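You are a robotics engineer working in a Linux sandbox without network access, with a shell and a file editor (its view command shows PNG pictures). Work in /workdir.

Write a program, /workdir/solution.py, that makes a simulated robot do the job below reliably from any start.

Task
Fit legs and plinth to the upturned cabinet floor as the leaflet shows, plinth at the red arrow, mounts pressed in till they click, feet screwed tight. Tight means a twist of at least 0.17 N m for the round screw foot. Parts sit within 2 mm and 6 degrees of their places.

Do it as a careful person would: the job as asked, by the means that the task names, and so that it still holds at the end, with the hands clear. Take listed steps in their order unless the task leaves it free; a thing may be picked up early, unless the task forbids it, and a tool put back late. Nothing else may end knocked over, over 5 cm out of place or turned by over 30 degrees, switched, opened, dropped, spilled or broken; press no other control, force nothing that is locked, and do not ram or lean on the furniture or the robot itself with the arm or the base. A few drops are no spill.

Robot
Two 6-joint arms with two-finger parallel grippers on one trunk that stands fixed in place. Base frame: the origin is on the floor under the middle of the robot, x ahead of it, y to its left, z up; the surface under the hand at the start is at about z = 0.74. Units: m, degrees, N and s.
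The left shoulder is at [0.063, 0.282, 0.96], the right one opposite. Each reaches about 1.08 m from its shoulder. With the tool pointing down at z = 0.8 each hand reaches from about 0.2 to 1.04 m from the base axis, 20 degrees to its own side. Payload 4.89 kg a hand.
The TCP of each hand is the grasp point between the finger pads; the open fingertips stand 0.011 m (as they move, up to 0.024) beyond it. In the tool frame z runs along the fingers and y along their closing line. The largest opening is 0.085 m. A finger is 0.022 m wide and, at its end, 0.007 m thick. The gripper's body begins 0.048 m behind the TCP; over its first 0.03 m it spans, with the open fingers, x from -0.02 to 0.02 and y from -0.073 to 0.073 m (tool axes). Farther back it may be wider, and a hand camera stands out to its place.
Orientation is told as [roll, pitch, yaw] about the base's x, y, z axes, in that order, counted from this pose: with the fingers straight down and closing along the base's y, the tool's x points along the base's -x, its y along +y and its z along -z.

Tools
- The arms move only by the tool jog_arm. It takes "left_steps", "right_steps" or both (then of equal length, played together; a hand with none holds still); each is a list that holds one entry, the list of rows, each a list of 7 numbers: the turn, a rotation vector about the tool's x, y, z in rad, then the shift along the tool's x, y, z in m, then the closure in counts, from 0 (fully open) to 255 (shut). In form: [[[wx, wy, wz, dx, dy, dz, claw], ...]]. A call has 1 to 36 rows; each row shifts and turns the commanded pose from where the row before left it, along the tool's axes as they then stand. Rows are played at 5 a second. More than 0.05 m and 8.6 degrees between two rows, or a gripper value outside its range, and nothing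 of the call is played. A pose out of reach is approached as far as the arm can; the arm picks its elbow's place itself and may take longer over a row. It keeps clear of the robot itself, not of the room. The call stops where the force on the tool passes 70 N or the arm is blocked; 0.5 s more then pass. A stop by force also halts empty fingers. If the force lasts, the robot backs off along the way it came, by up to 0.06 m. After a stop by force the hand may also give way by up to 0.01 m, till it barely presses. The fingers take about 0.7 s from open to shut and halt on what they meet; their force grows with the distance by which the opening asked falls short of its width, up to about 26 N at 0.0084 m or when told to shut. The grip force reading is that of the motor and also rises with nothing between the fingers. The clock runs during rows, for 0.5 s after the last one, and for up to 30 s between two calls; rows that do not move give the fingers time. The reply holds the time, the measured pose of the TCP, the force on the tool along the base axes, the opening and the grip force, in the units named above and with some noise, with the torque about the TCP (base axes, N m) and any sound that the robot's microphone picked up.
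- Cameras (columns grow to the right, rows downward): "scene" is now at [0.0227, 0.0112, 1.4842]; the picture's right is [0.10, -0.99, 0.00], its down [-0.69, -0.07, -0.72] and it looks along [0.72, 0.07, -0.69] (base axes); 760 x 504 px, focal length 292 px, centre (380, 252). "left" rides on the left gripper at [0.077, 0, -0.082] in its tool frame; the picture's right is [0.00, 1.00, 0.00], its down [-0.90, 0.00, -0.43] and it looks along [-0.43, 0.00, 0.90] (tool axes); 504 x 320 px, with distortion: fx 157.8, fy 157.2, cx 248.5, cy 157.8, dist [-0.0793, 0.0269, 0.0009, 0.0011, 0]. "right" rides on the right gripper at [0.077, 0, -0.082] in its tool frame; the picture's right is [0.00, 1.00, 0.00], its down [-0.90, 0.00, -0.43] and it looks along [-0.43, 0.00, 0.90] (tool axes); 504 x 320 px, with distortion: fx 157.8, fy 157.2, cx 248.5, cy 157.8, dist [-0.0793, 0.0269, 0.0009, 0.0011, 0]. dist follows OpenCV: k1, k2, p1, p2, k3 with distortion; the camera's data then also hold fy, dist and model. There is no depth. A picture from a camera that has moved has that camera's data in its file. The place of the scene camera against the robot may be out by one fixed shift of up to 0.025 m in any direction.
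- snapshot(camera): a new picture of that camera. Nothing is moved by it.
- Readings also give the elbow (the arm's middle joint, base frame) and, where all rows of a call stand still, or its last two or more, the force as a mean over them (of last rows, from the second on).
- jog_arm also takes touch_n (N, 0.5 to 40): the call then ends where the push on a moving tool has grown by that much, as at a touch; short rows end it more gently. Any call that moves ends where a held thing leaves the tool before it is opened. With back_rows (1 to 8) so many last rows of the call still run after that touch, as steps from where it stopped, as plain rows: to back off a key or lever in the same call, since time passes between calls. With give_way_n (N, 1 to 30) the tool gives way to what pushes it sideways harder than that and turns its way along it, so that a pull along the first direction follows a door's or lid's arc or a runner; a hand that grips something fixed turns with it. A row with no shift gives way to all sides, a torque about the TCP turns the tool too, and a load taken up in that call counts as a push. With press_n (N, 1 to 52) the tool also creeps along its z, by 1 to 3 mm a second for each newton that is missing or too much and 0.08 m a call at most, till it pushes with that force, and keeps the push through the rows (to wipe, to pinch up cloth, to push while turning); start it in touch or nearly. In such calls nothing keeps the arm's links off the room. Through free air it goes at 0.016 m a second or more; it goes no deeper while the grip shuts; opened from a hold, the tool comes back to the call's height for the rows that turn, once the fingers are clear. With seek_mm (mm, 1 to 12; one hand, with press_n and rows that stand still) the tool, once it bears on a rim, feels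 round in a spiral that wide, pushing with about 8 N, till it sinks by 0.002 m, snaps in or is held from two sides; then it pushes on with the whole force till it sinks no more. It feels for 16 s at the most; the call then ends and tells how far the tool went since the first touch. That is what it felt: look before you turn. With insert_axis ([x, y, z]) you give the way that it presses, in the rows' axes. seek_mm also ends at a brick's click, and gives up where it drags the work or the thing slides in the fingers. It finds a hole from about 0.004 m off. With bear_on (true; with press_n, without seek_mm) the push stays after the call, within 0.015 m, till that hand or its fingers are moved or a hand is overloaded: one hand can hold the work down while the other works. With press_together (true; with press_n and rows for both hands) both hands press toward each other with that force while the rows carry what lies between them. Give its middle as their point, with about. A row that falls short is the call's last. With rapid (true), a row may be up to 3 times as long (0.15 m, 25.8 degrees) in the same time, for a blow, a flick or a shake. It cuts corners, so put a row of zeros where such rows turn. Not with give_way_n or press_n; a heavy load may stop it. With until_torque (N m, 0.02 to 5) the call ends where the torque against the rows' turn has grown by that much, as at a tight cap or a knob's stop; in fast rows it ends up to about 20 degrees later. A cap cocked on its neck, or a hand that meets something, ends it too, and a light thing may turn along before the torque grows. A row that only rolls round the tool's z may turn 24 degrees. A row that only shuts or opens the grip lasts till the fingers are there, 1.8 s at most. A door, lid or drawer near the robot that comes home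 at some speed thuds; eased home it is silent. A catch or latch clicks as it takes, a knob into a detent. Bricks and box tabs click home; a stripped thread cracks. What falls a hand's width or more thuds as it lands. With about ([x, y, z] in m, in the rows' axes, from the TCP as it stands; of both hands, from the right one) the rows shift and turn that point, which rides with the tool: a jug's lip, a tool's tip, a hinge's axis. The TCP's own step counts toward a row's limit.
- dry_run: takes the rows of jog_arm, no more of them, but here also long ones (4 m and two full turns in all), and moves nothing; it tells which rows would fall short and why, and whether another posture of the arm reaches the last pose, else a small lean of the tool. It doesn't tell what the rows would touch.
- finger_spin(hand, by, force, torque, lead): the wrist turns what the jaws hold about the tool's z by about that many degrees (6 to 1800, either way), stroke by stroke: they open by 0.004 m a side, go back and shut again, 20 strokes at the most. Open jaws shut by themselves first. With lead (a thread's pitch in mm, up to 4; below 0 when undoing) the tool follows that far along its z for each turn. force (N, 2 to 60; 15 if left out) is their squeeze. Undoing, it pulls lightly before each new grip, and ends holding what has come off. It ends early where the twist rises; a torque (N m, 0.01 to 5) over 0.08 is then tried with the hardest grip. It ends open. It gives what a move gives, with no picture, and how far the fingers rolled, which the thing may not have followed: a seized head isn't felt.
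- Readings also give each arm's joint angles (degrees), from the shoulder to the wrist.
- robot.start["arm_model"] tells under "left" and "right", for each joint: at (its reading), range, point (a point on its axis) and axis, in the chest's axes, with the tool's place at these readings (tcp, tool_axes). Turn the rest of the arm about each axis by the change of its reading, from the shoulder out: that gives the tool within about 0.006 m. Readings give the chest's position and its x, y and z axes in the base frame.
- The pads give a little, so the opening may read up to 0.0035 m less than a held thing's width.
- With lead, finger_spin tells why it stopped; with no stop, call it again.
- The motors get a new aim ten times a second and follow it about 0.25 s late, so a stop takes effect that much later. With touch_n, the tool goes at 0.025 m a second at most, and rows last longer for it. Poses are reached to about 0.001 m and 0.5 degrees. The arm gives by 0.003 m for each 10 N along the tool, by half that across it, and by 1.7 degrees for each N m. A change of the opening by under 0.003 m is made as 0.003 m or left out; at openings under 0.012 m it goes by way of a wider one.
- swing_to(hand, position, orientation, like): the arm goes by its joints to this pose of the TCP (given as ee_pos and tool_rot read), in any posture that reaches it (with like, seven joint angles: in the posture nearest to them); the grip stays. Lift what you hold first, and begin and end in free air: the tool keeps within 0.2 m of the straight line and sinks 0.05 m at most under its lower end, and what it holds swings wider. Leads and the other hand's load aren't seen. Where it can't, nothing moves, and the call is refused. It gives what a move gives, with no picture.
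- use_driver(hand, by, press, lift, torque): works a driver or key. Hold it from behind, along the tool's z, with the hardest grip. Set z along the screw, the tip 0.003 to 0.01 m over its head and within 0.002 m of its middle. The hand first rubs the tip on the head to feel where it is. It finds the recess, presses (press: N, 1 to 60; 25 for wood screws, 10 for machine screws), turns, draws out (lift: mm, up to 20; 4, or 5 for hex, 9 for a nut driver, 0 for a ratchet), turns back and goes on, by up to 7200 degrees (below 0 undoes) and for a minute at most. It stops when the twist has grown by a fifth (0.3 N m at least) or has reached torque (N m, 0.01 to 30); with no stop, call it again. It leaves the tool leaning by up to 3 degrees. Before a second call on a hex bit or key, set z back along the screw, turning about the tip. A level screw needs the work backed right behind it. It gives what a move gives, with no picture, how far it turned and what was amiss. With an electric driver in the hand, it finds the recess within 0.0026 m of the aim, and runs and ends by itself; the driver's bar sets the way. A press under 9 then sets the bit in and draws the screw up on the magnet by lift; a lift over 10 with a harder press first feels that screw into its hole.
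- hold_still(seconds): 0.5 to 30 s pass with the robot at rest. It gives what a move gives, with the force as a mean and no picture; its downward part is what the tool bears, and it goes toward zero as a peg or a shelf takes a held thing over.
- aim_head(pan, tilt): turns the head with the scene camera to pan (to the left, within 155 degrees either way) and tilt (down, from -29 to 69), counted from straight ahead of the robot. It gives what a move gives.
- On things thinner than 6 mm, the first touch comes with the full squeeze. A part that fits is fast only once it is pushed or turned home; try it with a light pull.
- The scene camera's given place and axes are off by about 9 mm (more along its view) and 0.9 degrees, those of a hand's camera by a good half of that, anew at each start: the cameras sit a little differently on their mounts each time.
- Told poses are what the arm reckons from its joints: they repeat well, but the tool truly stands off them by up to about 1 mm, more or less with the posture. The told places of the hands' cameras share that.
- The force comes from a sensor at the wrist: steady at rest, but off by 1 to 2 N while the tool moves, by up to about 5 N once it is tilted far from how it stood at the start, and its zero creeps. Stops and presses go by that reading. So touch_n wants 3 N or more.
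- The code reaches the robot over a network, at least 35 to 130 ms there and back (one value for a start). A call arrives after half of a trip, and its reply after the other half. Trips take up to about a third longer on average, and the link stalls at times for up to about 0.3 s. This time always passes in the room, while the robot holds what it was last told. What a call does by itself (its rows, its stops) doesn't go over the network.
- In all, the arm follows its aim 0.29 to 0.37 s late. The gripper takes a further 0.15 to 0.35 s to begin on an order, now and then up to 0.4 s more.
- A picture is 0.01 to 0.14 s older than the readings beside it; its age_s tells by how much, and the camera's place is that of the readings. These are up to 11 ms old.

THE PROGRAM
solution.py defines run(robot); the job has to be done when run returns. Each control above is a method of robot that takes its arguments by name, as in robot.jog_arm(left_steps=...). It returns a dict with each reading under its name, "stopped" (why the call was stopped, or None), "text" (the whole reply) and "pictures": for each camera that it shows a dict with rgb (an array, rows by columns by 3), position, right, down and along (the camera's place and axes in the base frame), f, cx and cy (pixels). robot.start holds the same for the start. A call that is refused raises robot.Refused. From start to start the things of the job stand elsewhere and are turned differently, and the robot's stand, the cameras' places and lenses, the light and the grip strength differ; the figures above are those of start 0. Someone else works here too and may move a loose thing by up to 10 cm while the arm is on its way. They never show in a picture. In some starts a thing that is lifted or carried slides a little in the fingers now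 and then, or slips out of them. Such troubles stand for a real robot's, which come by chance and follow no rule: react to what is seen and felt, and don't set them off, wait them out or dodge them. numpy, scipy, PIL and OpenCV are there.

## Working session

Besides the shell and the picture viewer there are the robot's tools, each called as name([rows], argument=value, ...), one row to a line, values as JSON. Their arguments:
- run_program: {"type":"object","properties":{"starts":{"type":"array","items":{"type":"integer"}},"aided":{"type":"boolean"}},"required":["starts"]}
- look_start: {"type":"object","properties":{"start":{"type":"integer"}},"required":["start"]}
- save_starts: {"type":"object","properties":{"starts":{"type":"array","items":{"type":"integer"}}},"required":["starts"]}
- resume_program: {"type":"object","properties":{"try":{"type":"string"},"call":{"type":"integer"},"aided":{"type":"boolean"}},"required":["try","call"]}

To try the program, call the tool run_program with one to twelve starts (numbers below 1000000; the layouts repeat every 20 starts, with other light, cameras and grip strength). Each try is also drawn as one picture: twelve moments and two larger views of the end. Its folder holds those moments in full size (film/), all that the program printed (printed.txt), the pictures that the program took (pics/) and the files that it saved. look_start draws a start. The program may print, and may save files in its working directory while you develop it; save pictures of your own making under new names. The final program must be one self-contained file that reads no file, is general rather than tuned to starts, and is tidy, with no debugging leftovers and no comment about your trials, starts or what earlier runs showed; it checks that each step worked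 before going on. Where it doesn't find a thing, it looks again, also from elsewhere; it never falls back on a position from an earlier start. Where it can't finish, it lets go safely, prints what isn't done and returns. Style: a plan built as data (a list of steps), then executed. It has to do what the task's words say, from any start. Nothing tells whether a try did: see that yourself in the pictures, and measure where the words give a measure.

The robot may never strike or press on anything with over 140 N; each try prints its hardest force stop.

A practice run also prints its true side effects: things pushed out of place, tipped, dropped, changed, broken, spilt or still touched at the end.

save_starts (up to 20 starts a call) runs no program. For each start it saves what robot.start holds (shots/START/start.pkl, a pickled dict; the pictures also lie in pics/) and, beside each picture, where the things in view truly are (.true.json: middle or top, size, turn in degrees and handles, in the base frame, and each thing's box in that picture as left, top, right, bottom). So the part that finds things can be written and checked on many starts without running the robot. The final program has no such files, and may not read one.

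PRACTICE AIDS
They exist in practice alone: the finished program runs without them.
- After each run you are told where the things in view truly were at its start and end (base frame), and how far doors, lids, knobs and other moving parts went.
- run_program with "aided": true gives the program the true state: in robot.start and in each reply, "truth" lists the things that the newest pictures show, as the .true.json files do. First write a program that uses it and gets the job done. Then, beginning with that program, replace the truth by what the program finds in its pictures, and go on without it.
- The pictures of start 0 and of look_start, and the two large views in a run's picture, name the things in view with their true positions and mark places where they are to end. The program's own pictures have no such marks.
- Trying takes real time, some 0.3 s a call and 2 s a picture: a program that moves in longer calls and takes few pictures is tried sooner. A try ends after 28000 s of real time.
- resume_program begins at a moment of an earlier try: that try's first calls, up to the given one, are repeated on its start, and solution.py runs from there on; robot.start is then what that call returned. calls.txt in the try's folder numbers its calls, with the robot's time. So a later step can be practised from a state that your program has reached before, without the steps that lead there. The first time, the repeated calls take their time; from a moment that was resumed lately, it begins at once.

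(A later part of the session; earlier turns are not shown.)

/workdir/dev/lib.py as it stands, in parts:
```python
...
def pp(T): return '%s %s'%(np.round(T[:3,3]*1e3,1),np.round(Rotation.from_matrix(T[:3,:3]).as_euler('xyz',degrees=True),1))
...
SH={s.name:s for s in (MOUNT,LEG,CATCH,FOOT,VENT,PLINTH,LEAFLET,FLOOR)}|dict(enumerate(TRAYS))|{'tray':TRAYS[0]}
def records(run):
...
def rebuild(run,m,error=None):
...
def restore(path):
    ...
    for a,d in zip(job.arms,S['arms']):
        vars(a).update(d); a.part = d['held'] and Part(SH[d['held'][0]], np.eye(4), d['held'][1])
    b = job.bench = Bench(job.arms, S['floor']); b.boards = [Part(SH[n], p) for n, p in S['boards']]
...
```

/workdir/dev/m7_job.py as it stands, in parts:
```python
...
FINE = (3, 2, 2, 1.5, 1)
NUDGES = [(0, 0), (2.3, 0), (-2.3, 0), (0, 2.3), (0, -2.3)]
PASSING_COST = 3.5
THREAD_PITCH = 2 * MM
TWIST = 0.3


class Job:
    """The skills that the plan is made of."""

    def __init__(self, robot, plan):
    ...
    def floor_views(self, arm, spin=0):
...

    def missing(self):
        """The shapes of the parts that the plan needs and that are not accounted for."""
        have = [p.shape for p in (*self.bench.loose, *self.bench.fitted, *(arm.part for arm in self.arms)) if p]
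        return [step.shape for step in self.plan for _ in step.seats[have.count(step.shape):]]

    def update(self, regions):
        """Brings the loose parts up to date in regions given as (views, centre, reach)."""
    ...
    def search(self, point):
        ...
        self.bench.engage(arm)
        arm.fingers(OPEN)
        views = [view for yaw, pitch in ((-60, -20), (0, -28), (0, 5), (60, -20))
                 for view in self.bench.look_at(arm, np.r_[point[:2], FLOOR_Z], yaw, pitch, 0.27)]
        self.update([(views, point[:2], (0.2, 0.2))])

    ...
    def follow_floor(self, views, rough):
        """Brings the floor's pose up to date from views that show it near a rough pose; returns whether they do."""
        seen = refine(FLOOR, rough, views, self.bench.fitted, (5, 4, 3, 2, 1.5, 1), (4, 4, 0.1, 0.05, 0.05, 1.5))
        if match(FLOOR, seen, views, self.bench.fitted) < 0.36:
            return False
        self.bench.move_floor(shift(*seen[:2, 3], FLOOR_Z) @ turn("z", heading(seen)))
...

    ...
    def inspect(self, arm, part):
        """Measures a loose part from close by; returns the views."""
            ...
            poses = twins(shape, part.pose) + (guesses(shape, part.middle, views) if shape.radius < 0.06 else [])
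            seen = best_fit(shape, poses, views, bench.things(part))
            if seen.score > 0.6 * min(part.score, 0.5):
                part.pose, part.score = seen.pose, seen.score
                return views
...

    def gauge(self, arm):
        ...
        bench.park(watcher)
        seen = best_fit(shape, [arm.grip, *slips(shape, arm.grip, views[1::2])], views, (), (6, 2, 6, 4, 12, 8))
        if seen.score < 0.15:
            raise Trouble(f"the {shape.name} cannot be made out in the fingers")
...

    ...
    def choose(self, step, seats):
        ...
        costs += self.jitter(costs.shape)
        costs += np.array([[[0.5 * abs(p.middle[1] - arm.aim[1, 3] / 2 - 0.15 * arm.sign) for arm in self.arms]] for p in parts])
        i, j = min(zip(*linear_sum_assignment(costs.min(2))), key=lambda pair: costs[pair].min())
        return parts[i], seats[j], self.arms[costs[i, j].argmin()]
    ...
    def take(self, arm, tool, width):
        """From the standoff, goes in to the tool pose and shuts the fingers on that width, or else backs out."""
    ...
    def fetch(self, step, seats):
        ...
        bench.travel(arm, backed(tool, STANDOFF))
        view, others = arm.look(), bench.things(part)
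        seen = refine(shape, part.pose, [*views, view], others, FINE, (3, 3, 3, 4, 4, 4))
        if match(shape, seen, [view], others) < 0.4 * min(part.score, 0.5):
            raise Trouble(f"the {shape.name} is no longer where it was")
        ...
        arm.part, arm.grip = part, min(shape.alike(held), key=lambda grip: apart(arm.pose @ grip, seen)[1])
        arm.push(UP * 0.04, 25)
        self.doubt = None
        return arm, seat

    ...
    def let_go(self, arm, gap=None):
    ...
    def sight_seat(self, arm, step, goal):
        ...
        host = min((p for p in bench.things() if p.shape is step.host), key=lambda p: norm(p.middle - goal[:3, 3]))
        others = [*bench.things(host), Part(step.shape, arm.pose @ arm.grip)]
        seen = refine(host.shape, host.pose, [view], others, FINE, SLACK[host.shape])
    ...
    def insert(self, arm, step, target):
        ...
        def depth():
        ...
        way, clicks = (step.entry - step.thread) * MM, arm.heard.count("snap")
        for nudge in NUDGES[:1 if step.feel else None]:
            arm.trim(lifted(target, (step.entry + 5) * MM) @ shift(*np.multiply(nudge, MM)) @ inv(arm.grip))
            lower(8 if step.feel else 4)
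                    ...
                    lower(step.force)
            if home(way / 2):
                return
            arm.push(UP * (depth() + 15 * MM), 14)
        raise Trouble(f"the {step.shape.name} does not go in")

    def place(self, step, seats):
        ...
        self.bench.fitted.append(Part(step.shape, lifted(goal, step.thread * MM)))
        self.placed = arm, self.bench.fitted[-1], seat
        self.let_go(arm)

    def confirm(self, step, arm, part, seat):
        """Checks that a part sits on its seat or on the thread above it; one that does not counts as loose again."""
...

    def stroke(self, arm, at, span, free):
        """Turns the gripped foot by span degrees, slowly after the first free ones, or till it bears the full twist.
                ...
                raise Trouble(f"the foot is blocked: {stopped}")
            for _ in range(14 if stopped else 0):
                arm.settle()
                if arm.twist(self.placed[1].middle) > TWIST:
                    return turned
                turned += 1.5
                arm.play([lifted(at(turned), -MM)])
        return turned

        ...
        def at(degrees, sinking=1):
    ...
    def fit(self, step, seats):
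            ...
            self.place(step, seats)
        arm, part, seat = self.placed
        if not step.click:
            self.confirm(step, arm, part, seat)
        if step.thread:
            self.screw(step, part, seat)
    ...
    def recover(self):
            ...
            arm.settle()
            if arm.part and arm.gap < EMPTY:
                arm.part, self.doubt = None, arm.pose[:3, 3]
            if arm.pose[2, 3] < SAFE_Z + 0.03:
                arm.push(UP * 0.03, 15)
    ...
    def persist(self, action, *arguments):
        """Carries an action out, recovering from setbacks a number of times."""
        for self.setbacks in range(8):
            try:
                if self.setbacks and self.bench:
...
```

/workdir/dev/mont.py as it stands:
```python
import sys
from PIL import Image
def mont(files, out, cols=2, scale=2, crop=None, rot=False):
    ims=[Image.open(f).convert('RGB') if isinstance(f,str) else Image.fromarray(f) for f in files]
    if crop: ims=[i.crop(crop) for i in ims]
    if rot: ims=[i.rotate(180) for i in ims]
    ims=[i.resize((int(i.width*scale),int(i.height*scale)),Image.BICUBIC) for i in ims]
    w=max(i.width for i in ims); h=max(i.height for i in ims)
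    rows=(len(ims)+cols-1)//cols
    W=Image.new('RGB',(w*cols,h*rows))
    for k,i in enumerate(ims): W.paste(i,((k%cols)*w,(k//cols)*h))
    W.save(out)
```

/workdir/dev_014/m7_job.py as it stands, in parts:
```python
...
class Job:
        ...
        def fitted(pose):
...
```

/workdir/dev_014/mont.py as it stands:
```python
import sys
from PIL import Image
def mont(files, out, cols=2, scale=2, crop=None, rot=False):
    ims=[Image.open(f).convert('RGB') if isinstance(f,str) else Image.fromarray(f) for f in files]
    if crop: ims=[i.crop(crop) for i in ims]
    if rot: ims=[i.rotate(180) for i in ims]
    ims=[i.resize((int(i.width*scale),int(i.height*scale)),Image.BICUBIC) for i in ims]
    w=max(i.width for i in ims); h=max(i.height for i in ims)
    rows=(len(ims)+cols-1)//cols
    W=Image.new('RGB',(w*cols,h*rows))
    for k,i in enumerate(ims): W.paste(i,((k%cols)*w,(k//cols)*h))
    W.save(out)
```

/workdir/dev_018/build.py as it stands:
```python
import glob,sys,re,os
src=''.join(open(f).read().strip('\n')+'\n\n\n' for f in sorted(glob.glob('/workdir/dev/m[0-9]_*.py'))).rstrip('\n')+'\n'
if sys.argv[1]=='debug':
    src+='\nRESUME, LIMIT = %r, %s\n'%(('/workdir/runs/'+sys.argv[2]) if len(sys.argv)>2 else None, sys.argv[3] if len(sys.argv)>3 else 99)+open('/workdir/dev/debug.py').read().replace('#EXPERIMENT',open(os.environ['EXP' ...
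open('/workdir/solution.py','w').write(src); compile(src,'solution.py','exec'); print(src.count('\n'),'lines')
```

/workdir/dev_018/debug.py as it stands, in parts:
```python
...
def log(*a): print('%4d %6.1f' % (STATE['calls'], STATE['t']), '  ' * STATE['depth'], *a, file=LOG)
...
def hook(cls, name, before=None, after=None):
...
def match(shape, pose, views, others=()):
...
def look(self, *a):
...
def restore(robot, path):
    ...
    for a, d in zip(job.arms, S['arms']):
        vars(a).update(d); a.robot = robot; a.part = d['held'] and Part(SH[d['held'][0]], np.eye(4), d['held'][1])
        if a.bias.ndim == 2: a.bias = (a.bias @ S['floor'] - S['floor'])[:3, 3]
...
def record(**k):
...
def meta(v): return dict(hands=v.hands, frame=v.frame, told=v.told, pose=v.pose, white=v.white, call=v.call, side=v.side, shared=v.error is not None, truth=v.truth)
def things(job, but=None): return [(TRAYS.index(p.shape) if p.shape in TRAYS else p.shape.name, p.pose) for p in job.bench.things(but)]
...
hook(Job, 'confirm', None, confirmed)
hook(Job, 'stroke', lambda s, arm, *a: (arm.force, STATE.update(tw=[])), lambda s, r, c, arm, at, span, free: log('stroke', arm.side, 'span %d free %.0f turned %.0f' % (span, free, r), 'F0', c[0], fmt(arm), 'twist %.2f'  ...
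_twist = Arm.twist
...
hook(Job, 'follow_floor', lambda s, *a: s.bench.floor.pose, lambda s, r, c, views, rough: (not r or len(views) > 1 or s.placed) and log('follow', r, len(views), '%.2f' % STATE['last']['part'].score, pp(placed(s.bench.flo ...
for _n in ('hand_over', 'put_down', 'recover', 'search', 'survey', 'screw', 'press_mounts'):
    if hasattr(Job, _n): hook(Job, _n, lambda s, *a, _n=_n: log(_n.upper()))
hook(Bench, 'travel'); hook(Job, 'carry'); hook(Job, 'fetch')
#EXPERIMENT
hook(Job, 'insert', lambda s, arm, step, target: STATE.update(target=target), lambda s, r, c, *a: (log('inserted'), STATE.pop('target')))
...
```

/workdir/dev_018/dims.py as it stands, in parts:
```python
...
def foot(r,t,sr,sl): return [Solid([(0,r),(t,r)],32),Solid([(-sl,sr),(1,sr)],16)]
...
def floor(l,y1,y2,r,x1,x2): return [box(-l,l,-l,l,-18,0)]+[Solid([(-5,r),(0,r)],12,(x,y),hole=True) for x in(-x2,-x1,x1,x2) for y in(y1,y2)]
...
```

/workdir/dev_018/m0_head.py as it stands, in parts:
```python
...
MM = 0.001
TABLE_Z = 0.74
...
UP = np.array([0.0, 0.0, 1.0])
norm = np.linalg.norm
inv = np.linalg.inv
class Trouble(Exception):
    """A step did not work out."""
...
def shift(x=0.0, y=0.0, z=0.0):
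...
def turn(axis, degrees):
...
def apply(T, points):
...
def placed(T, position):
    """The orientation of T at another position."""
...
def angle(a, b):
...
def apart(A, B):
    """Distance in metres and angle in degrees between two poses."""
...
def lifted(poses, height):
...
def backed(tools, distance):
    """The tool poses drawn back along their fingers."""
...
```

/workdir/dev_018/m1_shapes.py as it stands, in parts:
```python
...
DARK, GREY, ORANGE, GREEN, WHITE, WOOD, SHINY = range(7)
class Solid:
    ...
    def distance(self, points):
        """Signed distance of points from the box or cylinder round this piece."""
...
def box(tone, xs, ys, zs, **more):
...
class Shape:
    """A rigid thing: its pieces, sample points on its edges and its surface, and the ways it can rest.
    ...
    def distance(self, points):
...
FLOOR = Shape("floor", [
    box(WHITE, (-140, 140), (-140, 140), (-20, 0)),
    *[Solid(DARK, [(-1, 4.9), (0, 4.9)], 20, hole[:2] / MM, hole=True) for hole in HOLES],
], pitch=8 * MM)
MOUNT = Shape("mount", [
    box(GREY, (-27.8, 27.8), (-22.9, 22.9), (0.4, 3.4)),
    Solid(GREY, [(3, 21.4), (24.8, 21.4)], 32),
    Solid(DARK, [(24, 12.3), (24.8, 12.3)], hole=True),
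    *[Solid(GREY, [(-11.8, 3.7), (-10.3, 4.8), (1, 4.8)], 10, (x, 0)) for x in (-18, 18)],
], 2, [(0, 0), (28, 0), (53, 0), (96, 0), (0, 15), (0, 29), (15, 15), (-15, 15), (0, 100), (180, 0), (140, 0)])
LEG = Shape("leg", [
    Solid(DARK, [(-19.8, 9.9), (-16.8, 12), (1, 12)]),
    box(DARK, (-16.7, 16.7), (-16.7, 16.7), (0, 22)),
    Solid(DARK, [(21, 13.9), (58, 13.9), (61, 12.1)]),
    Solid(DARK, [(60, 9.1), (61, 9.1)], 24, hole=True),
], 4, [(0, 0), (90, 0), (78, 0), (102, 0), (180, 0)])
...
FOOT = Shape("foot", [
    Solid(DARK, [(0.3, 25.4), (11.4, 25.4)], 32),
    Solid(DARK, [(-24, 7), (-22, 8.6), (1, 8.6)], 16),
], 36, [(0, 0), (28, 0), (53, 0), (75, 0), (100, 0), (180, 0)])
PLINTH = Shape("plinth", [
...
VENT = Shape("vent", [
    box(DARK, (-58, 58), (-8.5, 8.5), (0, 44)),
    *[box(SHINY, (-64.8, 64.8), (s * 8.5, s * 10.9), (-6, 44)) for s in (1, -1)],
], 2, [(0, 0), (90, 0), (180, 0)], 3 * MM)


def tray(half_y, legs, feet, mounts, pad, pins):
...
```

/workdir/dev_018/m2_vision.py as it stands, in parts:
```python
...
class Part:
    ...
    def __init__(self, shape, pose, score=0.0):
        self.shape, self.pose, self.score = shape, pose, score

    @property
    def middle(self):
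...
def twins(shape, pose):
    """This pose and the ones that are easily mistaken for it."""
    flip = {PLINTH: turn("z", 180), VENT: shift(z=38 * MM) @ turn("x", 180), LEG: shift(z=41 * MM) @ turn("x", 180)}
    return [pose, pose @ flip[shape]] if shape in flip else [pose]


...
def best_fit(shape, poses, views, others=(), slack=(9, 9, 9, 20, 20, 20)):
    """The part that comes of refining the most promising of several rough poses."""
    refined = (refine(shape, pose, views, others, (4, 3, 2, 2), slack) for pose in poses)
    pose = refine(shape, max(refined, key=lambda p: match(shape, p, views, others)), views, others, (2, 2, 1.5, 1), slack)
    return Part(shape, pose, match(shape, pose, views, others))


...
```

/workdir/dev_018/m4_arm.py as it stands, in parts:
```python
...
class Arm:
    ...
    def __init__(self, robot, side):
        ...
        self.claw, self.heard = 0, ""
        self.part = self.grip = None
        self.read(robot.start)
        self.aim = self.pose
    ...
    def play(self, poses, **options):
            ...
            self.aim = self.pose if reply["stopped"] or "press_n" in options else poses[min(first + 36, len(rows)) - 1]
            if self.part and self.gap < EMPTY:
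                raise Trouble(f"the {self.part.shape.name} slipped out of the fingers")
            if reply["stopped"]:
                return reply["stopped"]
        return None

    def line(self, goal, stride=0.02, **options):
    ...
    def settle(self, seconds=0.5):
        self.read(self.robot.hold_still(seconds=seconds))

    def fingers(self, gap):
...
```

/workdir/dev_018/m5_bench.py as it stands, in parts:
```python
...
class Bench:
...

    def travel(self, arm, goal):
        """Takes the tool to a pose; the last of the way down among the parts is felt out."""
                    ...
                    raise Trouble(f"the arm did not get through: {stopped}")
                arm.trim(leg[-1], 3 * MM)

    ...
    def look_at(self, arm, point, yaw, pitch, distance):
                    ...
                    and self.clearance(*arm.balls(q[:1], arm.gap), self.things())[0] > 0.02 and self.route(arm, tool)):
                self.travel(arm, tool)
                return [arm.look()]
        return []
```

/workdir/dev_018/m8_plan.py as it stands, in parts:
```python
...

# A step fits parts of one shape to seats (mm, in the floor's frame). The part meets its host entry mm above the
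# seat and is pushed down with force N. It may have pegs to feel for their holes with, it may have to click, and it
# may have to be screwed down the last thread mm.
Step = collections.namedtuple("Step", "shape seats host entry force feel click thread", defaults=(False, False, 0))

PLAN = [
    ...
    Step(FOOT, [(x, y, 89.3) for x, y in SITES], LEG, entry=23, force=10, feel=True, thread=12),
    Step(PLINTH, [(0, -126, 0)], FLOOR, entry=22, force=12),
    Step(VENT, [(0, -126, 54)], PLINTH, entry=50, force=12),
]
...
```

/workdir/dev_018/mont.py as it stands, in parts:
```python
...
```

View /tmp/a.jpg

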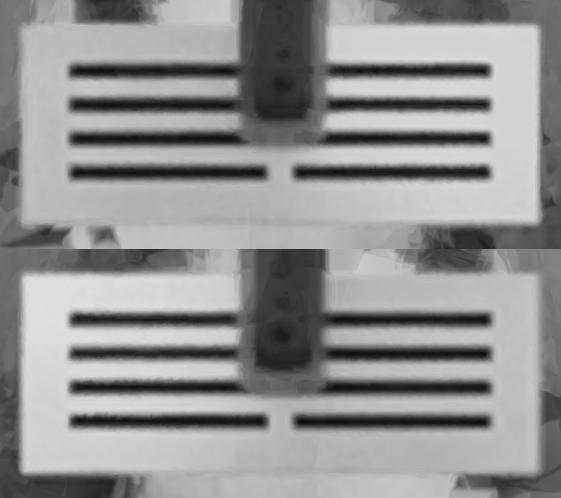

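```bash
cd /workdir; cat > /tmp/a.py <<'E'
from lib import *
import lib
def mk(slots,top=44,core=(0,44)):
    return Shape("vent", [
    box(DARK, (-58, 58), (-8.5, 8.5), core),
    *[box(SHINY, (-64.8, 64.8), (s * 8.5, s * 10.9), (-6, top)) for s in (1, -1)],
    *[box(DARK, (s * 3.3, s * 52.6), (z - 1.7, z + 1.7), (10, 10.9), hole=True, pose=turn("z", yaw) @ turn("x", 90))
      for s in (1, -1) for z in slots for yaw in (0, 180)],
], 2, [(0, 0), (90, 0), (180, 0)], 3 * MM)
S=[mk(()),mk((7,15.5,24,32.5)),mk((7,32.5))]
for d in sorted(glob.glob('/workdir/runs/01[6-8]_*')):
    run=d.split('/')[-1]
    if not os.path.exists(d+'/rec.pkl'): continue
    for r in records(run):
        if r.get('shape')!='vent' or r['kind']=='seat': continue
        T=[t for t in r['truth'] if 'vent' in t['name']]
        try:
            e=np.zeros(3); V=[rebuild(run,m,e) for m in r['views']]
        except KeyError: continue
        O=[Part(SH[n],p) for n,p in r['things']] if r['kind']=='inspect' else ()
        g=r['after'] if r['kind']=='inspect' else r['grip']; W=np.eye(4) if r['kind']=='inspect' else r['tool']
        tw=sorted(twins(VENT,g),key=lambda p:abs(angle((W@p)[:3,2],UP)-T[0]['tilt'])*(T[0]['tilt']!=90))
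        out=[]
        for sh in S:
            P=[best_fit(sh,[p],V,O,(6,2,6,4,12,8)) for p in tw]
            out.append('%.2f/%.2f=%.2f %s'%(P[0].score,P[1].score,P[0].score/P[1].score,(apply(W,P[0].middle)-T[0]['centre'])*1e3))
        print(run,r['call'],r['kind'],T[0]['tilt'],*out)
E
dev/py /tmp/a.py
```

```text
016_start106 519 inspect 8 0.40/0.33=1.21 [-1.9  1.8 -1.1] 0.38/0.32=1.17 [-2.   1.8 -0.8] 0.39/0.33=1.19 [-2.   1.8 -0.9]
016_start106 546 gauge 50 0.43/0.39=1.09 [0.2 1.3 0.4] 0.47/0.41=1.15 [0.1 1.2 0.4] 0.46/0.38=1.21 [0.2 1.3 0.4]
016_start107 563 inspect 90 0.43/0.40=1.08 [ 2.7 -0.6 -0.2] 0.44/0.38=1.15 [ 2.5 -0.5 -0. ] 0.43/0.37=1.16 [ 2.6 -0.6 -0.2]
016_start107 589 gauge 139 0.40/0.38=1.06 [-1.8 -0.5 -0.7] 0.42/0.38=1.08 [-2.  -0.4 -0.7] 0.41/0.37=1.11 [-2.  -0.5 -0.7]
016_start107 616 gauge 50 0.45/0.42=1.07 [ 0.3 -0.6 -0.2] 0.49/0.44=1.10 [ 0.2 -0.6 -0.2] 0.48/0.42=1.14 [ 0.3 -0.6 -0.2]
016_start112 599 inspect 0 0.47/0.39=1.19 [-1.6  1.4 -0.3] 0.32/0.28=1.17 [-1.5  1.5 -0.2] 0.38/0.32=1.18 [-1.5  1.5 -0.2]
016_start112 625 gauge 54 0.42/0.40=1.07 [ 1.   0.8 -0.3] 0.50/0.42=1.18 [ 0.9  0.8 -0.3] 0.48/0.38=1.26 [ 1.   0.8 -0.3]
016_start119 541 inspect 0 0.44/0.38=1.14 [-1.1  1.1 -0.1] 0.40/0.36=1.11 [-1.1  1.2 -0. ] 0.42/0.37=1.12 [-1.1  1.2 -0.1]
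016_start119 567 gauge 52 0.42/0.39=1.06 [-0.4  0.1  0.8] 0.48/0.42=1.16 [-0.4  0.1  0.9] 0.46/0.38=1.21 [-0.4  0.1  0.9]
018_start120 1190 inspect 0 0.51/0.45=1.13 [ 0.9 -1.3 -0.1] 0.35/0.31=1.14 [ 1.3 -1.3 -0.1] 0.41/0.35=1.16 [ 1.3 -1.3 -0.1]
018_start120 1218 gauge 50 0.42/0.39=1.07 [ 0.4 -0.4  0.3] 0.46/0.41=1.11 [ 0.4 -0.2  0.2] 0.45/0.39=1.14 [ 0.4 -0.2  0.3]
018_start121 1124 inspect 0 0.49/0.41=1.18 [ 0.5  1.  -0.5] 0.32/0.29=1.13 [ 0.2  1.  -0.4] 0.38/0.33=1.16 [-0.6  1.   0.1]
018_start121 1151 gauge 50 0.45/0.41=1.10 [0.1 0.1 0.6] 0.49/0.43=1.15 [ 0.1 -0.2  0.7] 0.48/0.39=1.22 [ 0.1 -0.1  0.7]
018_start122 1321 inspect 90 0.42/0.40=1.04 [1.7 0.8 1. ] 0.46/0.38=1.20 [1.1 1.1 1.5] 0.45/0.34=1.33 [1.5 0.9 1.3]
018_start122 1348 gauge 44 0.45/0.45=1.00 [-1.1 -2.   2.1] 0.45/0.43=1.05 [-1.1 -1.8  2.2] 0.45/0.42=1.07 [-1.1 -1.9  2.2]
018_start122 1376 gauge 130 0.48/0.44=1.09 [ 2.  -1.2 -0.1] 0.51/0.42=1.21 [ 2.  -1.2 -0.1] 0.50/0.39=1.28 [ 2.  -1.2 -0.1]
018_start122 1407 gauge 56 0.39/0.39=1.00 [-0.2 -1.   1.9] 0.46/0.43=1.09 [-0.3 -1.   1.9] 0.44/0.39=1.13 [-0.3 -1.   1.9]
018_start123 1287 inspect 0 0.40/0.34=1.17 [ 0.6 -0.5 -1.1] 0.32/0.28=1.14 [ 0.5 -0.3 -1.2] 0.35/0.29=1.20 [ 0.5 -0.4 -1.1]
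018_start123 1313 gauge 51 0.40/0.38=1.05 [ 0.3 -0.4 -1.1] 0.48/0.42=1.14 [ 0.3 -0.3 -1.1] 0.45/0.38=1.19 [ 0.3 -0.4 -1.1]
018_start124 1281 inspect 7 0.46/0.40=1.15 [-0.6  0.4 -0.1] 0.40/0.35=1.14 [-0.6  0.4  0. ] 0.41/0.36=1.15 [-0.6  0.4 -0. ]
018_start124 1307 gauge 50 0.44/0.39=1.14 [ 0.4 -0.1 -0.3] 0.49/0.43=1.13 [ 0.3 -0.2 -0.2] 0.47/0.40=1.18 [ 0.3 -0.2 -0.2]
018_start125 1269 inspect 8 0.42/0.36=1.17 [-0.8  0.5 -0.4] 0.42/0.39=1.08 [-0.6  0.4 -0.6] 0.42/0.37=1.13 [-0.7  0.4 -0.4]
018_start125 1295 gauge 40 0.42/0.41=1.03 [ 0.4 -0.4 -0.2] 0.49/0.44=1.11 [ 0.3 -0.4 -0.1] 0.46/0.40=1.16 [ 0.3 -0.4 -0.1]
```

```bash
cd /workdir; cat > /tmp/a.py <<'E'
from lib import *
for d in sorted(glob.glob('/workdir/runs/01[6-8]_*')):
    run=d.split('/')[-1]
    if not os.path.exists(d+'/rec.pkl'): continue
    for r in records(run):
        if r.get('shape')!='plinth' or r['kind']=='seat': continue
        try:
            e=np.zeros(3); V=[rebuild(run,m,e) for m in r['views']]
        except KeyError: continue
        O=[Part(SH[n],p) for n,p in r['things']] if r['kind']=='inspect' else ()
        g=r['after'] if r['kind']=='inspect' else r['grip']
        P=[best_fit(PLINTH,[p],V,O,(6,2,6,4,12,8)) for p in twins(PLINTH,g)]
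        print(run,r['call'],r['kind'],'%.2f/%.2f=%.2f'%(P[0].score,P[1].score,P[0].score/P[1].score))
# follow_floor with the held part as an occluder
for s in (120,121,122,123,124,125,128):
    run='018_start%d'%s; out=[]
    for r in records(run):
        if r['kind']!='seat': continue
        v=rebuild(run,r['view']); fitted=[Part(SH[n],p) for n,p in r['things'] if n in('mount','leg','catch','foot','plinth') and abs(apply(inv(r['floor']),p[:3,3])[:2]).max()<.14]
        sc=[]
        for O in (fitted,fitted+[Part(SH[r['shape']],r['held'])]):
            seen = refine(FLOOR, r['floor'], [v], O, (5, 4, 3, 2, 1.5, 1), (4, 4, 0.1, 0.05, 0.05, 1.5)); sc.append(match(FLOOR,seen,[v],O))
        if min(sc)<.48: out.append('%s %d %.2f>%.2f (%.1f)'%(r['shape'],r['call'],*sc,apart(seen,r['floor'])[0]*1e3))
    print(s,*out)
E
dev/py /tmp/a.py
```

```text
016_start106 465 inspect 0.69/0.28=2.47
016_start106 492 gauge 0.64/0.32=2.02
016_start107 504 inspect 0.54/0.24=2.30
016_start107 532 gauge 0.60/0.33=1.85
016_start112 540 inspect 0.67/0.28=2.37
016_start112 570 gauge 0.60/0.33=1.81
016_start119 487 inspect 0.60/0.25=2.44
016_start119 515 gauge 0.61/0.38=1.59
018_start120 1143 inspect 0.57/0.24=2.40
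018_start120 1169 gauge 0.65/0.32=2.01
018_start121 1034 inspect 0.83/0.67=1.24
018_start121 1060 gauge 0.69/0.34=2.03
018_start121 1101 gauge 0.74/0.36=2.05
018_start122 1230 inspect 0.69/0.28=2.49
018_start122 1256 gauge 0.64/0.34=1.88
018_start122 1298 gauge 0.67/0.36=1.86
018_start123 1236 inspect 0.62/0.25=2.45
018_start123 1263 gauge 0.59/0.29=2.06
018_start124 1192 inspect 0.70/0.28=2.50
018_start124 1219 gauge 0.66/0.32=2.07
018_start124 1260 gauge 0.64/0.33=1.95
018_start125 1218 inspect 0.57/0.24=2.38
018_start125 1245 gauge 0.61/0.34=1.80
120 plinth 1173 0.40>0.76 (1.1)
121 mount 290 0.46>0.60 (0.6) plinth 1105 0.33>0.74 (0.4)
122 foot 639 0.40>0.59 (1.3) plinth 1302 0.36>0.71 (0.6)
123 mount 355 0.34>0.49 (2.4) plinth 1268 0.39>0.74 (1.9)
124
125 plinth 1250 0.40>0.73 (0.5)
128
```

```bash
cd /workdir; grep -l "would meet" runs/*/log.txt; grep -h "out of reach" runs/01[4-8]*/log.txt | sed -E 's/.*\(row [0-9]+: //; s/;.*//' | sort | uniq -c; cat > /tmp/a.py <<'E'
from lib import *
J=restore('018_start129/state_0226'); L,R=J.arms; B=J.bench
home = shift(0.45, B.floor.pose[1, 3] + 0.48, 1.05) @ DOWN
def chain(arm,T):
    q=arm.inverse(T[None])[0]; t,j=arm.forward(q); return np.vstack([j[0],T[:3,3]-arm.hand_length*T[:3,2],T[:3,3]])
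point=np.array([.603,.329,.763]); yaw,pitch,distance=-45,-18,0.16+.7*MOUNT.radius
for yaw in (-45,45,0):
    tool = turn("z", yaw * R.sign) @ turn("y", pitch) @ DOWN
    tool = placed(tool, point - tool[:3, :3] @ (CAMERA + SIGHT * (distance)))
    print(yaw,R.reaches(tool)); print(np.hstack([chain(R,tool),chain(L,home)])*1e3)
    L.pose=home; L.gap=.085
    print('room',B.clearance(*R.balls(R.inverse(tool[None])[0],.085),[L.body()]), (L.body().distance(R.balls(R.inverse(tool[None])[0],.085)[0][0])-R.balls(R.inverse(tool[None])[0],.085)[1]).min())
E
dev/py /tmp/a.py
```

```text
runs/018_start129/log.txt
      3 joint 3 at its end (1 is at the shoulder)
     25 the arm would meet the other arm
-45 True
[[  59.9 -420.   960.    59.9  420.   960. ]
 [ -39.  -323.7  960.   117.6  294.6  960. ]
 [ 319.  -143.8 1152.9  -43.2  364.8 1368.7]
 [ 586.9  131.5 1074.8  306.1  525.5 1292.1]
 [ 496.   220.1 1074.8  359.   410.1 1292.1]
 [ 584.1  310.1 1010.6  450.   451.9 1192. ]
 [ 562.2  288.2 1105.7  450.   451.9 1292.1]
 [ 615.1  341.1  875.5  450.   451.9 1050. ]]
room [0.] 0.08123270143731737
45 False
[[  59.9 -420.   960.    59.9  420.   960. ]
 [ -44.8 -330.   960.   117.6  294.6  960. ]
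 [ 327.3  -98.3 1035.   -43.2  364.8 1368.7]
 [ 578.8  194.3 1104.1  306.1  525.5 1292.1]
 [ 482.6  277.1 1104.1  359.   410.1 1292.1]
 [ 569.5  331.  1006.6  450.   451.9 1192. ]
 [ 562.2  369.8 1105.7  450.   451.9 1292.1]
 [ 615.1  316.9  875.5  450.   451.9 1050. ]]
room [0.] 0.030258568635257006
0 True
[[  59.9 -420.   960.    59.9  420.   960. ]
 [ -43.4 -328.4  960.   117.6  294.6  960. ]
 [ 316.3 -120.5 1118.7  -43.2  364.8 1368.7]
 [ 575.5  171.6 1084.6  306.1  525.5 1292.1]
 [ 480.5  255.9 1084.6  359.   410.1 1292.1]
 [ 576.3  329.  1010.6  450.   451.9 1192. ]
 [ 545.3  329.  1105.7  450.   451.9 1292.1]
 [ 620.1  329.   875.5  450.   451.9 1050. ]]
room [0.] 0.0414433352279402
```

```bash
cd /workdir; grep -h " choose " runs/01[4-8]*/log.txt | sed -E 's/\[/ /g; s/\]/ /g' | awk '{s=($4=="left")?1:-1; if ($6*s<-100) print $4,$5,$6,$7,$8,$9}' | sort | uniq -c; grep -h -B3 -A3 "joint 3 at its end" runs/01[4-8]*/log.txt | cut -c1-220 | head -30
```

```text
      1 right 522.8 290.8 745.8 8.6 0.7
      1 right 522.9 290.8 746. 9.3 0.5
      1 right 522.9 291.1 745.9 8.6 1.2
      5 right 609.6 330. 762.8 96.2 -0.8
      1 right 623.1 204.7 773. 0.4 3.
      1 right 718.3 244.6 765.1 34.2 2.2
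      1 right 722.9 261.4 769. 52.4 -4.4
 354  552.4          >> jog_arm {'touch_n': 9} ['right hand out of reach, approached as far as the arm can: row 1 (row 1: the arm would meet the other arm; short by 0.003 m and 4.0 degrees)']
 354  552.4          !! travel the arm did not get to its place
 354  552.4  RECOVER
 359  558.7      >> jog_arm {} ['right hand out of reach, approached as far as the arm can: row 1 (row 1: joint 3 at its end (1 is at the shoulder); short by 0.011 m and 2.0 degrees)']
 377  593.2    follow True 5 0.86 [-0.1 -0.1  0. ] [0. 0. 0.]
 377  593.2  FIT mount 1 setbacks 2
 377  593.2      choose right [609.6 330.  762.8] [ 96.2  -0.8 -89.7] 0.47 (-98, 92, 1.2)
--
 424  655.1          >> jog_arm {'touch_n': 9} ['right hand out of reach, approached as far as the arm can: row 1 (row 1: the arm would meet the other arm; short by 0.003 m and 5.0 degrees)']
 424  655.1          !! travel the arm did not get to its place
 424  655.1  RECOVER
 429  661.3      >> jog_arm {} ['right hand out of reach, approached as far as the arm can: row 1 (row 1: joint 3 at its end (1 is at the shoulder); short by 0.017 m and 3.0 degrees)']
 449  698.2    follow True 5 0.85 [0.1 0.  0. ] [0. 0. 0.]
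 449  698.2  FIT mount 1 setbacks 4
 449  698.2      choose right [609.6 330.  762.8] [ 96.2  -0.8 -89.7] 0.47 (-98, 92, 1.2)
--
 462  716.6          >> jog_arm {'touch_n': 9} ['right hand out of reach, approached as far as the arm can: row 1 (row 1: the arm would meet the other arm; short by 0.002 m and 4.0 degrees)']
 462  716.6          !! travel the arm did not get to its place
 462  716.6  RECOVER
 467  722.7      >> jog_arm {} ['right hand out of reach, approached as far as the arm can: row 1 (row 1: joint 3 at its end (1 is at the shoulder); short by 0.011 m and 1.0 degrees)']
 485  756.7    follow True 5 0.86 [ 0.1 -0.1  0. ] [ 0.  0. -0.]
 485  756.7  FIT mount 1 setbacks 5
 485  756.7      choose left [609.6 330.  762.8] [ 96.2  -0.8 -89.7] 0.47 (-98, 92, 1.2)
```

```bash
cd /workdir; cat > /tmp/e.py <<'E'
from sub import sub
sub('m1_shapes.py','''(-6, 44)) for s in (1, -1)],
], 2''','''(-6, 44)) for s in (1, -1)],
    *[box(DARK, (s * 3.3, s * 52.6), (z - 1.7, z + 1.7), (10, 10.9), hole=True, pose=turn("z", yaw) @ turn("x", 90))
      for s in (1, -1) for z in (7, 32.5) for yaw in (0, 180)],
], 2''')
sub('m2_vision.py','''        self.shape, self.pose, self.score = shape, pose, score
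''','''        self.shape, self.pose, self.score = shape, pose, score
        self.tries = collections.Counter()
''')
sub('m2_vision.py','''    flip = {PLINTH: turn("z", 180), VENT: shift(z=38 * MM) @ turn("x", 180), LEG: shift(z=41 * MM) @ turn("x", 180)}
    return [pose, pose @ flip[shape]] if shape in flip else [pose]
''','''    flips = {s: shift(z=z * MM) @ turn("x", 180) for s, z in ((VENT, 38), (LEG, 41), (FOOT, 11.7))} | {PLINTH: turn("z", 180)}
    return [pose, pose @ flips[shape]] if shape in flips else [pose]


def credit(shape, pose, others):
    """Less than 1 for a pose that would lie sunk in the table, the floor or a tray."""
    points = apply(pose, shape.skin)
    gaps = [p.shape.solids[0].distance(apply(inv(p.pose), points)) for p in others if p.shape in (FLOOR, *TRAYS)]
    return 1 - 0.5 * ramp(-np.min([points[:, 2] - TABLE_Z, *gaps]), 3 * MM, 7 * MM) if gaps else 1
''')
sub('m2_vision.py','''    refined = (refine(shape, pose, views, others, (4, 3, 2, 2), slack) for pose in poses)
    pose = refine(shape, max(refined, key=lambda p: match(shape, p, views, others)), views, others, (2, 2, 1.5, 1), slack)
    return Part(shape, pose, match(shape, pose, views, others))
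''','''    def score(pose):
        return match(shape, pose, views, others) * credit(shape, pose, others)

    best = max((refine(shape, pose, views, others, (4, 3, 2, 2), slack) for pose in poses), key=score)
    best = refine(shape, best, views, others, (2, 2, 1.5, 1), slack)
    return Part(shape, best, score(best))


def levelled(foot, views, others):
    """A foot that seems nearly level is taken to be level if that fits at all, as its tilt hardly shows from above."""
    disc = FOOT.solids[0].frame[:3, 3]
    level = best_fit(FOOT, twins(FOOT, shift(*(apply(foot.pose, disc) - disc))), views, others, (9, 9, 9, 0.3, 0.3, 1))
    return level if abs(foot.pose[2, 2]) > 0.9 and level.score > 0.72 * foot.score else foot
''')
sub('m4_arm.py','''        self.part = self.grip = None
''','''        self.part = self.grip = self.lost_at = None
''')
sub('m4_arm.py','''            if self.part and self.gap < EMPTY:
                raise Trouble(f"the {self.part.shape.name} slipped out of the fingers")
            if reply["stopped"]:
                return reply["stopped"]
        return None
''','''            if self.part and (self.gap < EMPTY or "left the tool" in str(reply["stopped"])):
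                self.settle(1.5)
                raise Trouble(f"something fell from the {self.part.shape.name}")
            if reply["stopped"]:
                return reply["stopped"]
        return None
''')
sub('m4_arm.py','''        self.read(self.robot.hold_still(seconds=seconds))
''','''        """Takes readings at rest, and notes where a part was lost."""
        self.read(self.robot.hold_still(seconds=seconds))
        if self.part and self.gap < EMPTY:
            name, self.part, self.lost_at = self.part.shape.name, None, self.pose[:3, 3]
            raise Trouble(f"the {name} slipped out of the fingers")
''')
sub('m5_bench.py','''    def travel(self, arm, goal):''','''    def travel(self, arm, goal, tolerance=3 * MM):''')
sub('m5_bench.py','''arm.trim(leg[-1], 3 * MM)''','''arm.trim(leg[-1], tolerance)''')
sub('m5_bench.py','''                self.travel(arm, tool)
                return [arm.look()]''','''                self.travel(arm, tool, 10 * MM)
                return [arm.look()]''')
sub('m7_job.py','''NUDGES = [(0, 0), (2.3, 0), (-2.3, 0), (0, 2.3), (0, -2.3)]
''','''NUDGES = [(0, 0), (0, 1), (0, -1), (2.3, 0), (-2.3, 0), (0, 2.2), (0, -2.2)]
WEIGHTS = {PLINTH: 2.3, VENT: 1.0}
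''')
sub('m7_job.py','''        seen = refine(FLOOR, rough, views, self.bench.fitted, (5, 4, 3, 2, 1.5, 1), (4, 4, 0.1, 0.05, 0.05, 1.5))
        if match(FLOOR, seen, views, self.bench.fitted) < 0.36:
''','''        others = self.bench.fitted + self.held()
        seen = refine(FLOOR, rough, views, others, (5, 4, 3, 2, 1.5, 1), (4, 4, 0.1, 0.05, 0.05, 1.5))
        if match(FLOOR, seen, views, others) < 0.36:
''')
sub('m7_job.py','''    def missing(self):
        """The shapes of the parts that the plan needs and that are not accounted for."""
        have = [p.shape for p in (*self.bench.loose, *self.bench.fitted, *(arm.part for arm in self.arms)) if p]
''','''    def held(self):
        return [Part(arm.part.shape, arm.pose @ arm.grip) for arm in self.arms if arm.part]

    def missing(self):
        """The shapes of the parts that the plan needs and that are not accounted for."""
        have = [p.shape for p in (*self.bench.loose, *self.bench.fitted, *self.held())]
''')
sub('m7_job.py','''[*bench.things(host), Part(step.shape, arm.pose @ arm.grip)]''','''bench.things(host) + self.held()''')
sub('m7_job.py','''            seen = best_fit(shape, poses, views, bench.things(part))
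            if seen.score >''','''            seen = best_fit(shape, poses, views, bench.things(part))
            seen = levelled(seen, views, bench.things(part)) if shape is FOOT else seen
            if seen.score >''')
sub('m7_job.py','''        seen = best_fit(shape, [arm.grip, *slips(shape, arm.grip, views[1::2])], views, (), (6, 2, 6, 4, 12, 8))
''','''        slack = (6, 1, 6, 0.1, 12, 8) if shape in (PLINTH, VENT) else (6, 2, 6, 4, 12, 8)
        seen = best_fit(shape, [arm.grip, *slips(shape, arm.grip, views[1::2])], views, (), slack)
''')
sub('m7_job.py','''        costs += np.array([[[0.5 * abs(p.middle[1] - arm.aim[1, 3] / 2 - 0.15 * arm.sign) for arm in self.arms]] for p in parts])
''','''        costs += [[[0.5 * abs(p.middle[1] - arm.aim[1, 3] / 2 - 0.15 * arm.sign) + 20 * max(-p.middle[1] * arm.sign - 0.15, 0)
                    + 2 * p.tries[arm] for arm in self.arms]] for p in parts]
''')
sub('m7_job.py','''        arm.fingers(OPEN)
        views = self.inspect(arm, part)
''','''        part.tries[arm] += 1
        arm.fingers(OPEN)
        views = self.inspect(arm, part)
''')
sub('m7_job.py','''        view, others = arm.look(), bench.things(part)
        seen = refine(shape, part.pose, [*views, view], others, FINE, (3, 3, 3, 4, 4, 4))
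''','''        view, others, unladen = arm.look(), bench.things(part), arm.force[2]
        seen = refine(shape, part.pose, [*views, view], others, FINE, (3, 3, 3, 1, 1, 4))
''')
sub('m7_job.py','''        arm.push(UP * 0.04, 25)
        self.doubt = None
''','''        arm.push(UP * 0.04, 15)
        arm.settle()
        if unladen - arm.force[2] > WEIGHTS.get(shape, 0.4) + 1.8:
            arm.line(tool, 5 * MM, touch_n=15)
            bench.loose.append(part)
            self.let_go(arm, gap)
            raise Trouble(f"the {shape.name} is caught in something")
        self.doubt = None
''')
sub('m7_job.py','''        for nudge in NUDGES[:1 if step.feel else None]:
''','''        if step.wide:
            arm.line(shift(*target[:3, 1] * -step.wide * MM) @ arm.aim)
        for nudge in NUDGES[:1 if step.feel else None]:
''')
sub('m7_job.py','''            if home(way / 2):
                return
            arm.push(UP * (depth() + 15 * MM), 14)
''','''            if home(3.7 * MM if step.exact else way / 2):
                return
            entered = depth() > way / 2
            arm.push(UP * (depth() + 15 * MM), 14)
            if entered:
                break
''')
sub('m7_job.py','''        self.placed = arm, self.bench.fitted[-1], seat
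        self.let_go(arm)
''','''        self.placed = Placed(arm, self.bench.fitted[-1], seat, inv(self.bench.floor.pose) @ arm.pose, arm.gap)
        self.let_go(arm)
''')
sub('m7_job.py','''TWIST = 0.3

''','''TWIST = 0.3

# The part that was last let go on its seat, with the tool's pose at that time (in the floor's frame) and the width held.
Placed = collections.namedtuple("Placed", "arm part seat tool width")

''')
sub('m7_job.py','''    def stroke(self, arm, at, span, free):''','''    def true_up(self):
        """Measures the plinth against the floor, and shifts it onto its seat by the part that was fitted last."""
        bench, arm = self.bench, self.placed.arm
        plinth = next(p for p in bench.fitted if p.shape is PLINTH)
        for attempt in range(4):
            arm.fingers(OPEN)
            views = self.floor_views(arm)
            if not (views and self.follow_floor(views, bench.floor.pose)):
                raise Trouble("the floor is no longer where it was")
            seen = best_fit(PLINTH, [plinth.pose], views, bench.things(plinth), (3, 3, 0.2, 1.5, 0.1, 1))
            error = max(apart(seen.pose, plinth.pose)[0], norm(seen.middle - plinth.middle))
            if error < 0.9 * MM or attempt == 3:
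                break
            tool = bench.floor.pose @ self.placed.tool
            goal = plinth.pose @ inv(seen.pose) @ tool
            arm.fingers(self.placed.width + SPARE)
            bench.travel(arm, backed(tool, STANDOFF))
            self.take(arm, tool, self.placed.width)
            arm.line(goal, MM)
            self.placed = self.placed._replace(tool=inv(bench.floor.pose) @ goal)
            self.let_go(arm)
        if error > 2 * MM:
            print(f"the plinth stays {error / MM:.1f} mm off its place")

    def stroke(self, arm, at, span, free):''')
sub('m7_job.py','''            for _ in range(14 if stopped else 0):
                arm.settle()
                if arm.twist(self.placed[1].middle) > TWIST:
                    return turned
                turned += 1.5
                arm.play([lifted(at(turned), -MM)])
''','''            give = -UP * MM
            for _ in range(14 if stopped else 0):
                arm.settle()
                if arm.twist(self.placed.part.middle) > TWIST:
                    return turned
                turned, give = turned + 1.5, give + (arm.force - np.clip(arm.force, -3, 3)) * 0.1 * MM
                arm.play([shift(*give) @ at(turned)])
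''')
sub('m7_job.py','''        arm, part, seat = self.placed
        if not step.click:
            self.confirm(step, arm, part, seat)
''','''        arm, part, seat = self.placed[:3]
        if not step.click:
            self.confirm(step, arm, part, seat)
        if step.exact:
            self.true_up()
''')
sub('m7_job.py','''            if arm.part and arm.gap < EMPTY:
                arm.part, self.doubt = None, arm.pose[:3, 3]
''','''            if arm.lost_at is not None:
                self.doubt, arm.lost_at = arm.lost_at, None
''')
sub('m7_job.py','in range(8):\n            try','in range(14):\n            try')
sub('m8_plan.py','''# A step fits parts of one shape to seats (mm, in the floor's frame). The part meets its host entry mm above the
# seat and is pushed down with force N. It may have pegs to feel for their holes with, it may have to click, and it
# may have to be screwed down the last thread mm.
Step = collections.namedtuple("Step", "shape seats host entry force feel click thread", defaults=(False, False, 0))
''','''# A step fits parts of one shape to seats (mm, in the floor's frame). The part meets its host entry mm above the
# seat and is pushed down with force N. It may have pegs to feel for their holes with, have to click, have to be
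# screwed down the last thread mm, have to pass the catches wide mm farther out, or have play to be taken out (exact).
Step = collections.namedtuple("Step", "shape seats host entry force feel click thread wide exact", defaults=(0,) * 5)
''')
sub('m8_plan.py','FLOOR, entry=22, force=12)','FLOOR, entry=22, force=12, wide=3.5, exact=True)')
sub('m8_plan.py','entry=50, force=12)','entry=50, force=12, exact=True)')
sub('debug.py',"s.placed[1].middle","s.placed.part.middle")
sub('debug.py',"vars(a).update(d); a.robot","a.lost_at = None; vars(a).update(d); a.robot")
sub('debug.py',"'screw', 'press_mounts')","'screw', 'press_mounts', 'true_up')")
sub('debug.py',"hook(Bench, 'travel');","""_best_fit = best_fit
def best_fit(shape, poses, views, others=(), slack=(9, 9, 9, 20, 20, 20)):
    r = _best_fit(shape, poses, views, others, slack); STATE['last'] = dict(part=r, views=views)
    if shape is PLINTH and slack[4] == 0.1:
        f = next((t for t in STATE['truth'] if 'floor' in t['name']), None)
        log('plinth %.2f' % r.score, len(views), pp(inv(poses[0]) @ r.pose), 'middle', (apply(inv(poses[0]) @ r.pose, PLINTH.middle) - PLINTH.middle) * 1e3,
            'truth', f and [(t['name'][-6:], apply(inv(shift(*f['centre']) @ turn('z', f['yaw'])), np.array(t['centre'])) * 1e3, t['tilt']) for t in STATE['truth'] if t['name'].endswith(('plinth', 'vent'))])
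        record(kind='true', shape='plinth', nominal=poses[0], seen=r.pose, views=[meta(v) for v in views], things=[(TRAYS.index(p.shape) if p.shape in TRAYS else p.shape.name, p.pose) for p in others])
    return r
_settle = Arm.settle
def settle(a, *x):
    _settle(a, *x); STATE['rest'] = (STATE.get('rest', [0]) + [a.force[2]])[-2:]
Arm.settle = settle
hook(Job, 'fetch', None, lambda s, r, c, step, seats: log('load %s %.2f' % (step.shape.name, STATE['rest'][0] - STATE['rest'][1])))
hook(Bench, 'travel');""")
sub('debug.py'," hook(Job, 'fetch')\n","\n")
sub('lib.py',"        vars(a).update(d); a.part","        a.lost_at=None; vars(a).update(d); a.part")
E
dev/py /tmp/e.py && python3 dev/build.py debug; sed -n 1,14p dev/debug.py | cut -c1-250; cat dev/t_stock2.py; cat dev/x_small.py
```

```text
2076 lines

# ======================= development hooks (not part of the final program)
import pickle, time, traceback, sys, warnings; warnings.simplefilter('ignore')
from PIL import Image
np.set_printoptions(suppress=True, linewidth=200, precision=1)
LOG = open('log.txt', 'w', buffering=1); STATE = dict(calls=0, t=0, truth=[], depth=0, pic=0, last={})
def log(*a): print('%4d %6.1f' % (STATE['calls'], STATE['t']), '  ' * STATE['depth'], *a, file=LOG)
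def pp(T): return '%s %s' % (np.round(T[:3, 3] * 1e3, 1), np.round(Rotation.from_matrix(T[:3, :3]).as_euler('xyz', degrees=True), 1))
class Spy:
    def __init__(s, robot): s.r = robot; s.start = robot.start; s.Refused = robot.Refused; s.last = robot.start
    def __getattr__(s, name):
        def f(**k):
            STATE['calls'] += 1
            rep = getattr(s.r, name)(**k); STATE['t'] = rep.get('t', STATE['t'])
exec(open('/workdir/dev/t_stock.py').read().split("if __name__")[0])
known=[Part(FLOOR,S['floor'])]+[Part(SH[n],p) for n,p in S['boards']]
x,y=S['floor'][:2,3]; wanted=[s.shape for s in PLAN for _ in s.seats]
t0=time.time()
C=[p for side,sg in (('left',1),('right',-1)) for p in likely_parts(wanted,V[side],(x+.02,y+.32*sg),(.35,.34),known)]
R=sift(C,wanted,known); print(run,'%.0fs'%(time.time()-t0),len(R),[(p.shape.name,round(float(p.score),2),*map(int,p.middle*1e3)) for p in R])
print('next',[(p.shape.name,round(float(p.score),2),*map(int,p.middle*1e3)) for p in sift(C,wanted,known+R)])
PLAN[:] = [s._replace(seats=s.seats[:n]) for s, n in zip(PLAN, (2, 2, 2, 1, 1, 1))]
Job.missing = lambda self: [sh for sh, n in ((MOUNT, 4), (LEG, 4), (CATCH, 2), (FOOT, 4), (PLINTH, 1), (VENT, 1)) for _ in range(n - [p.shape for p in (*self.bench.loose, *self.bench.fitted, *(arm.part for arm in self.arms)) if p].count(sh))]
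```

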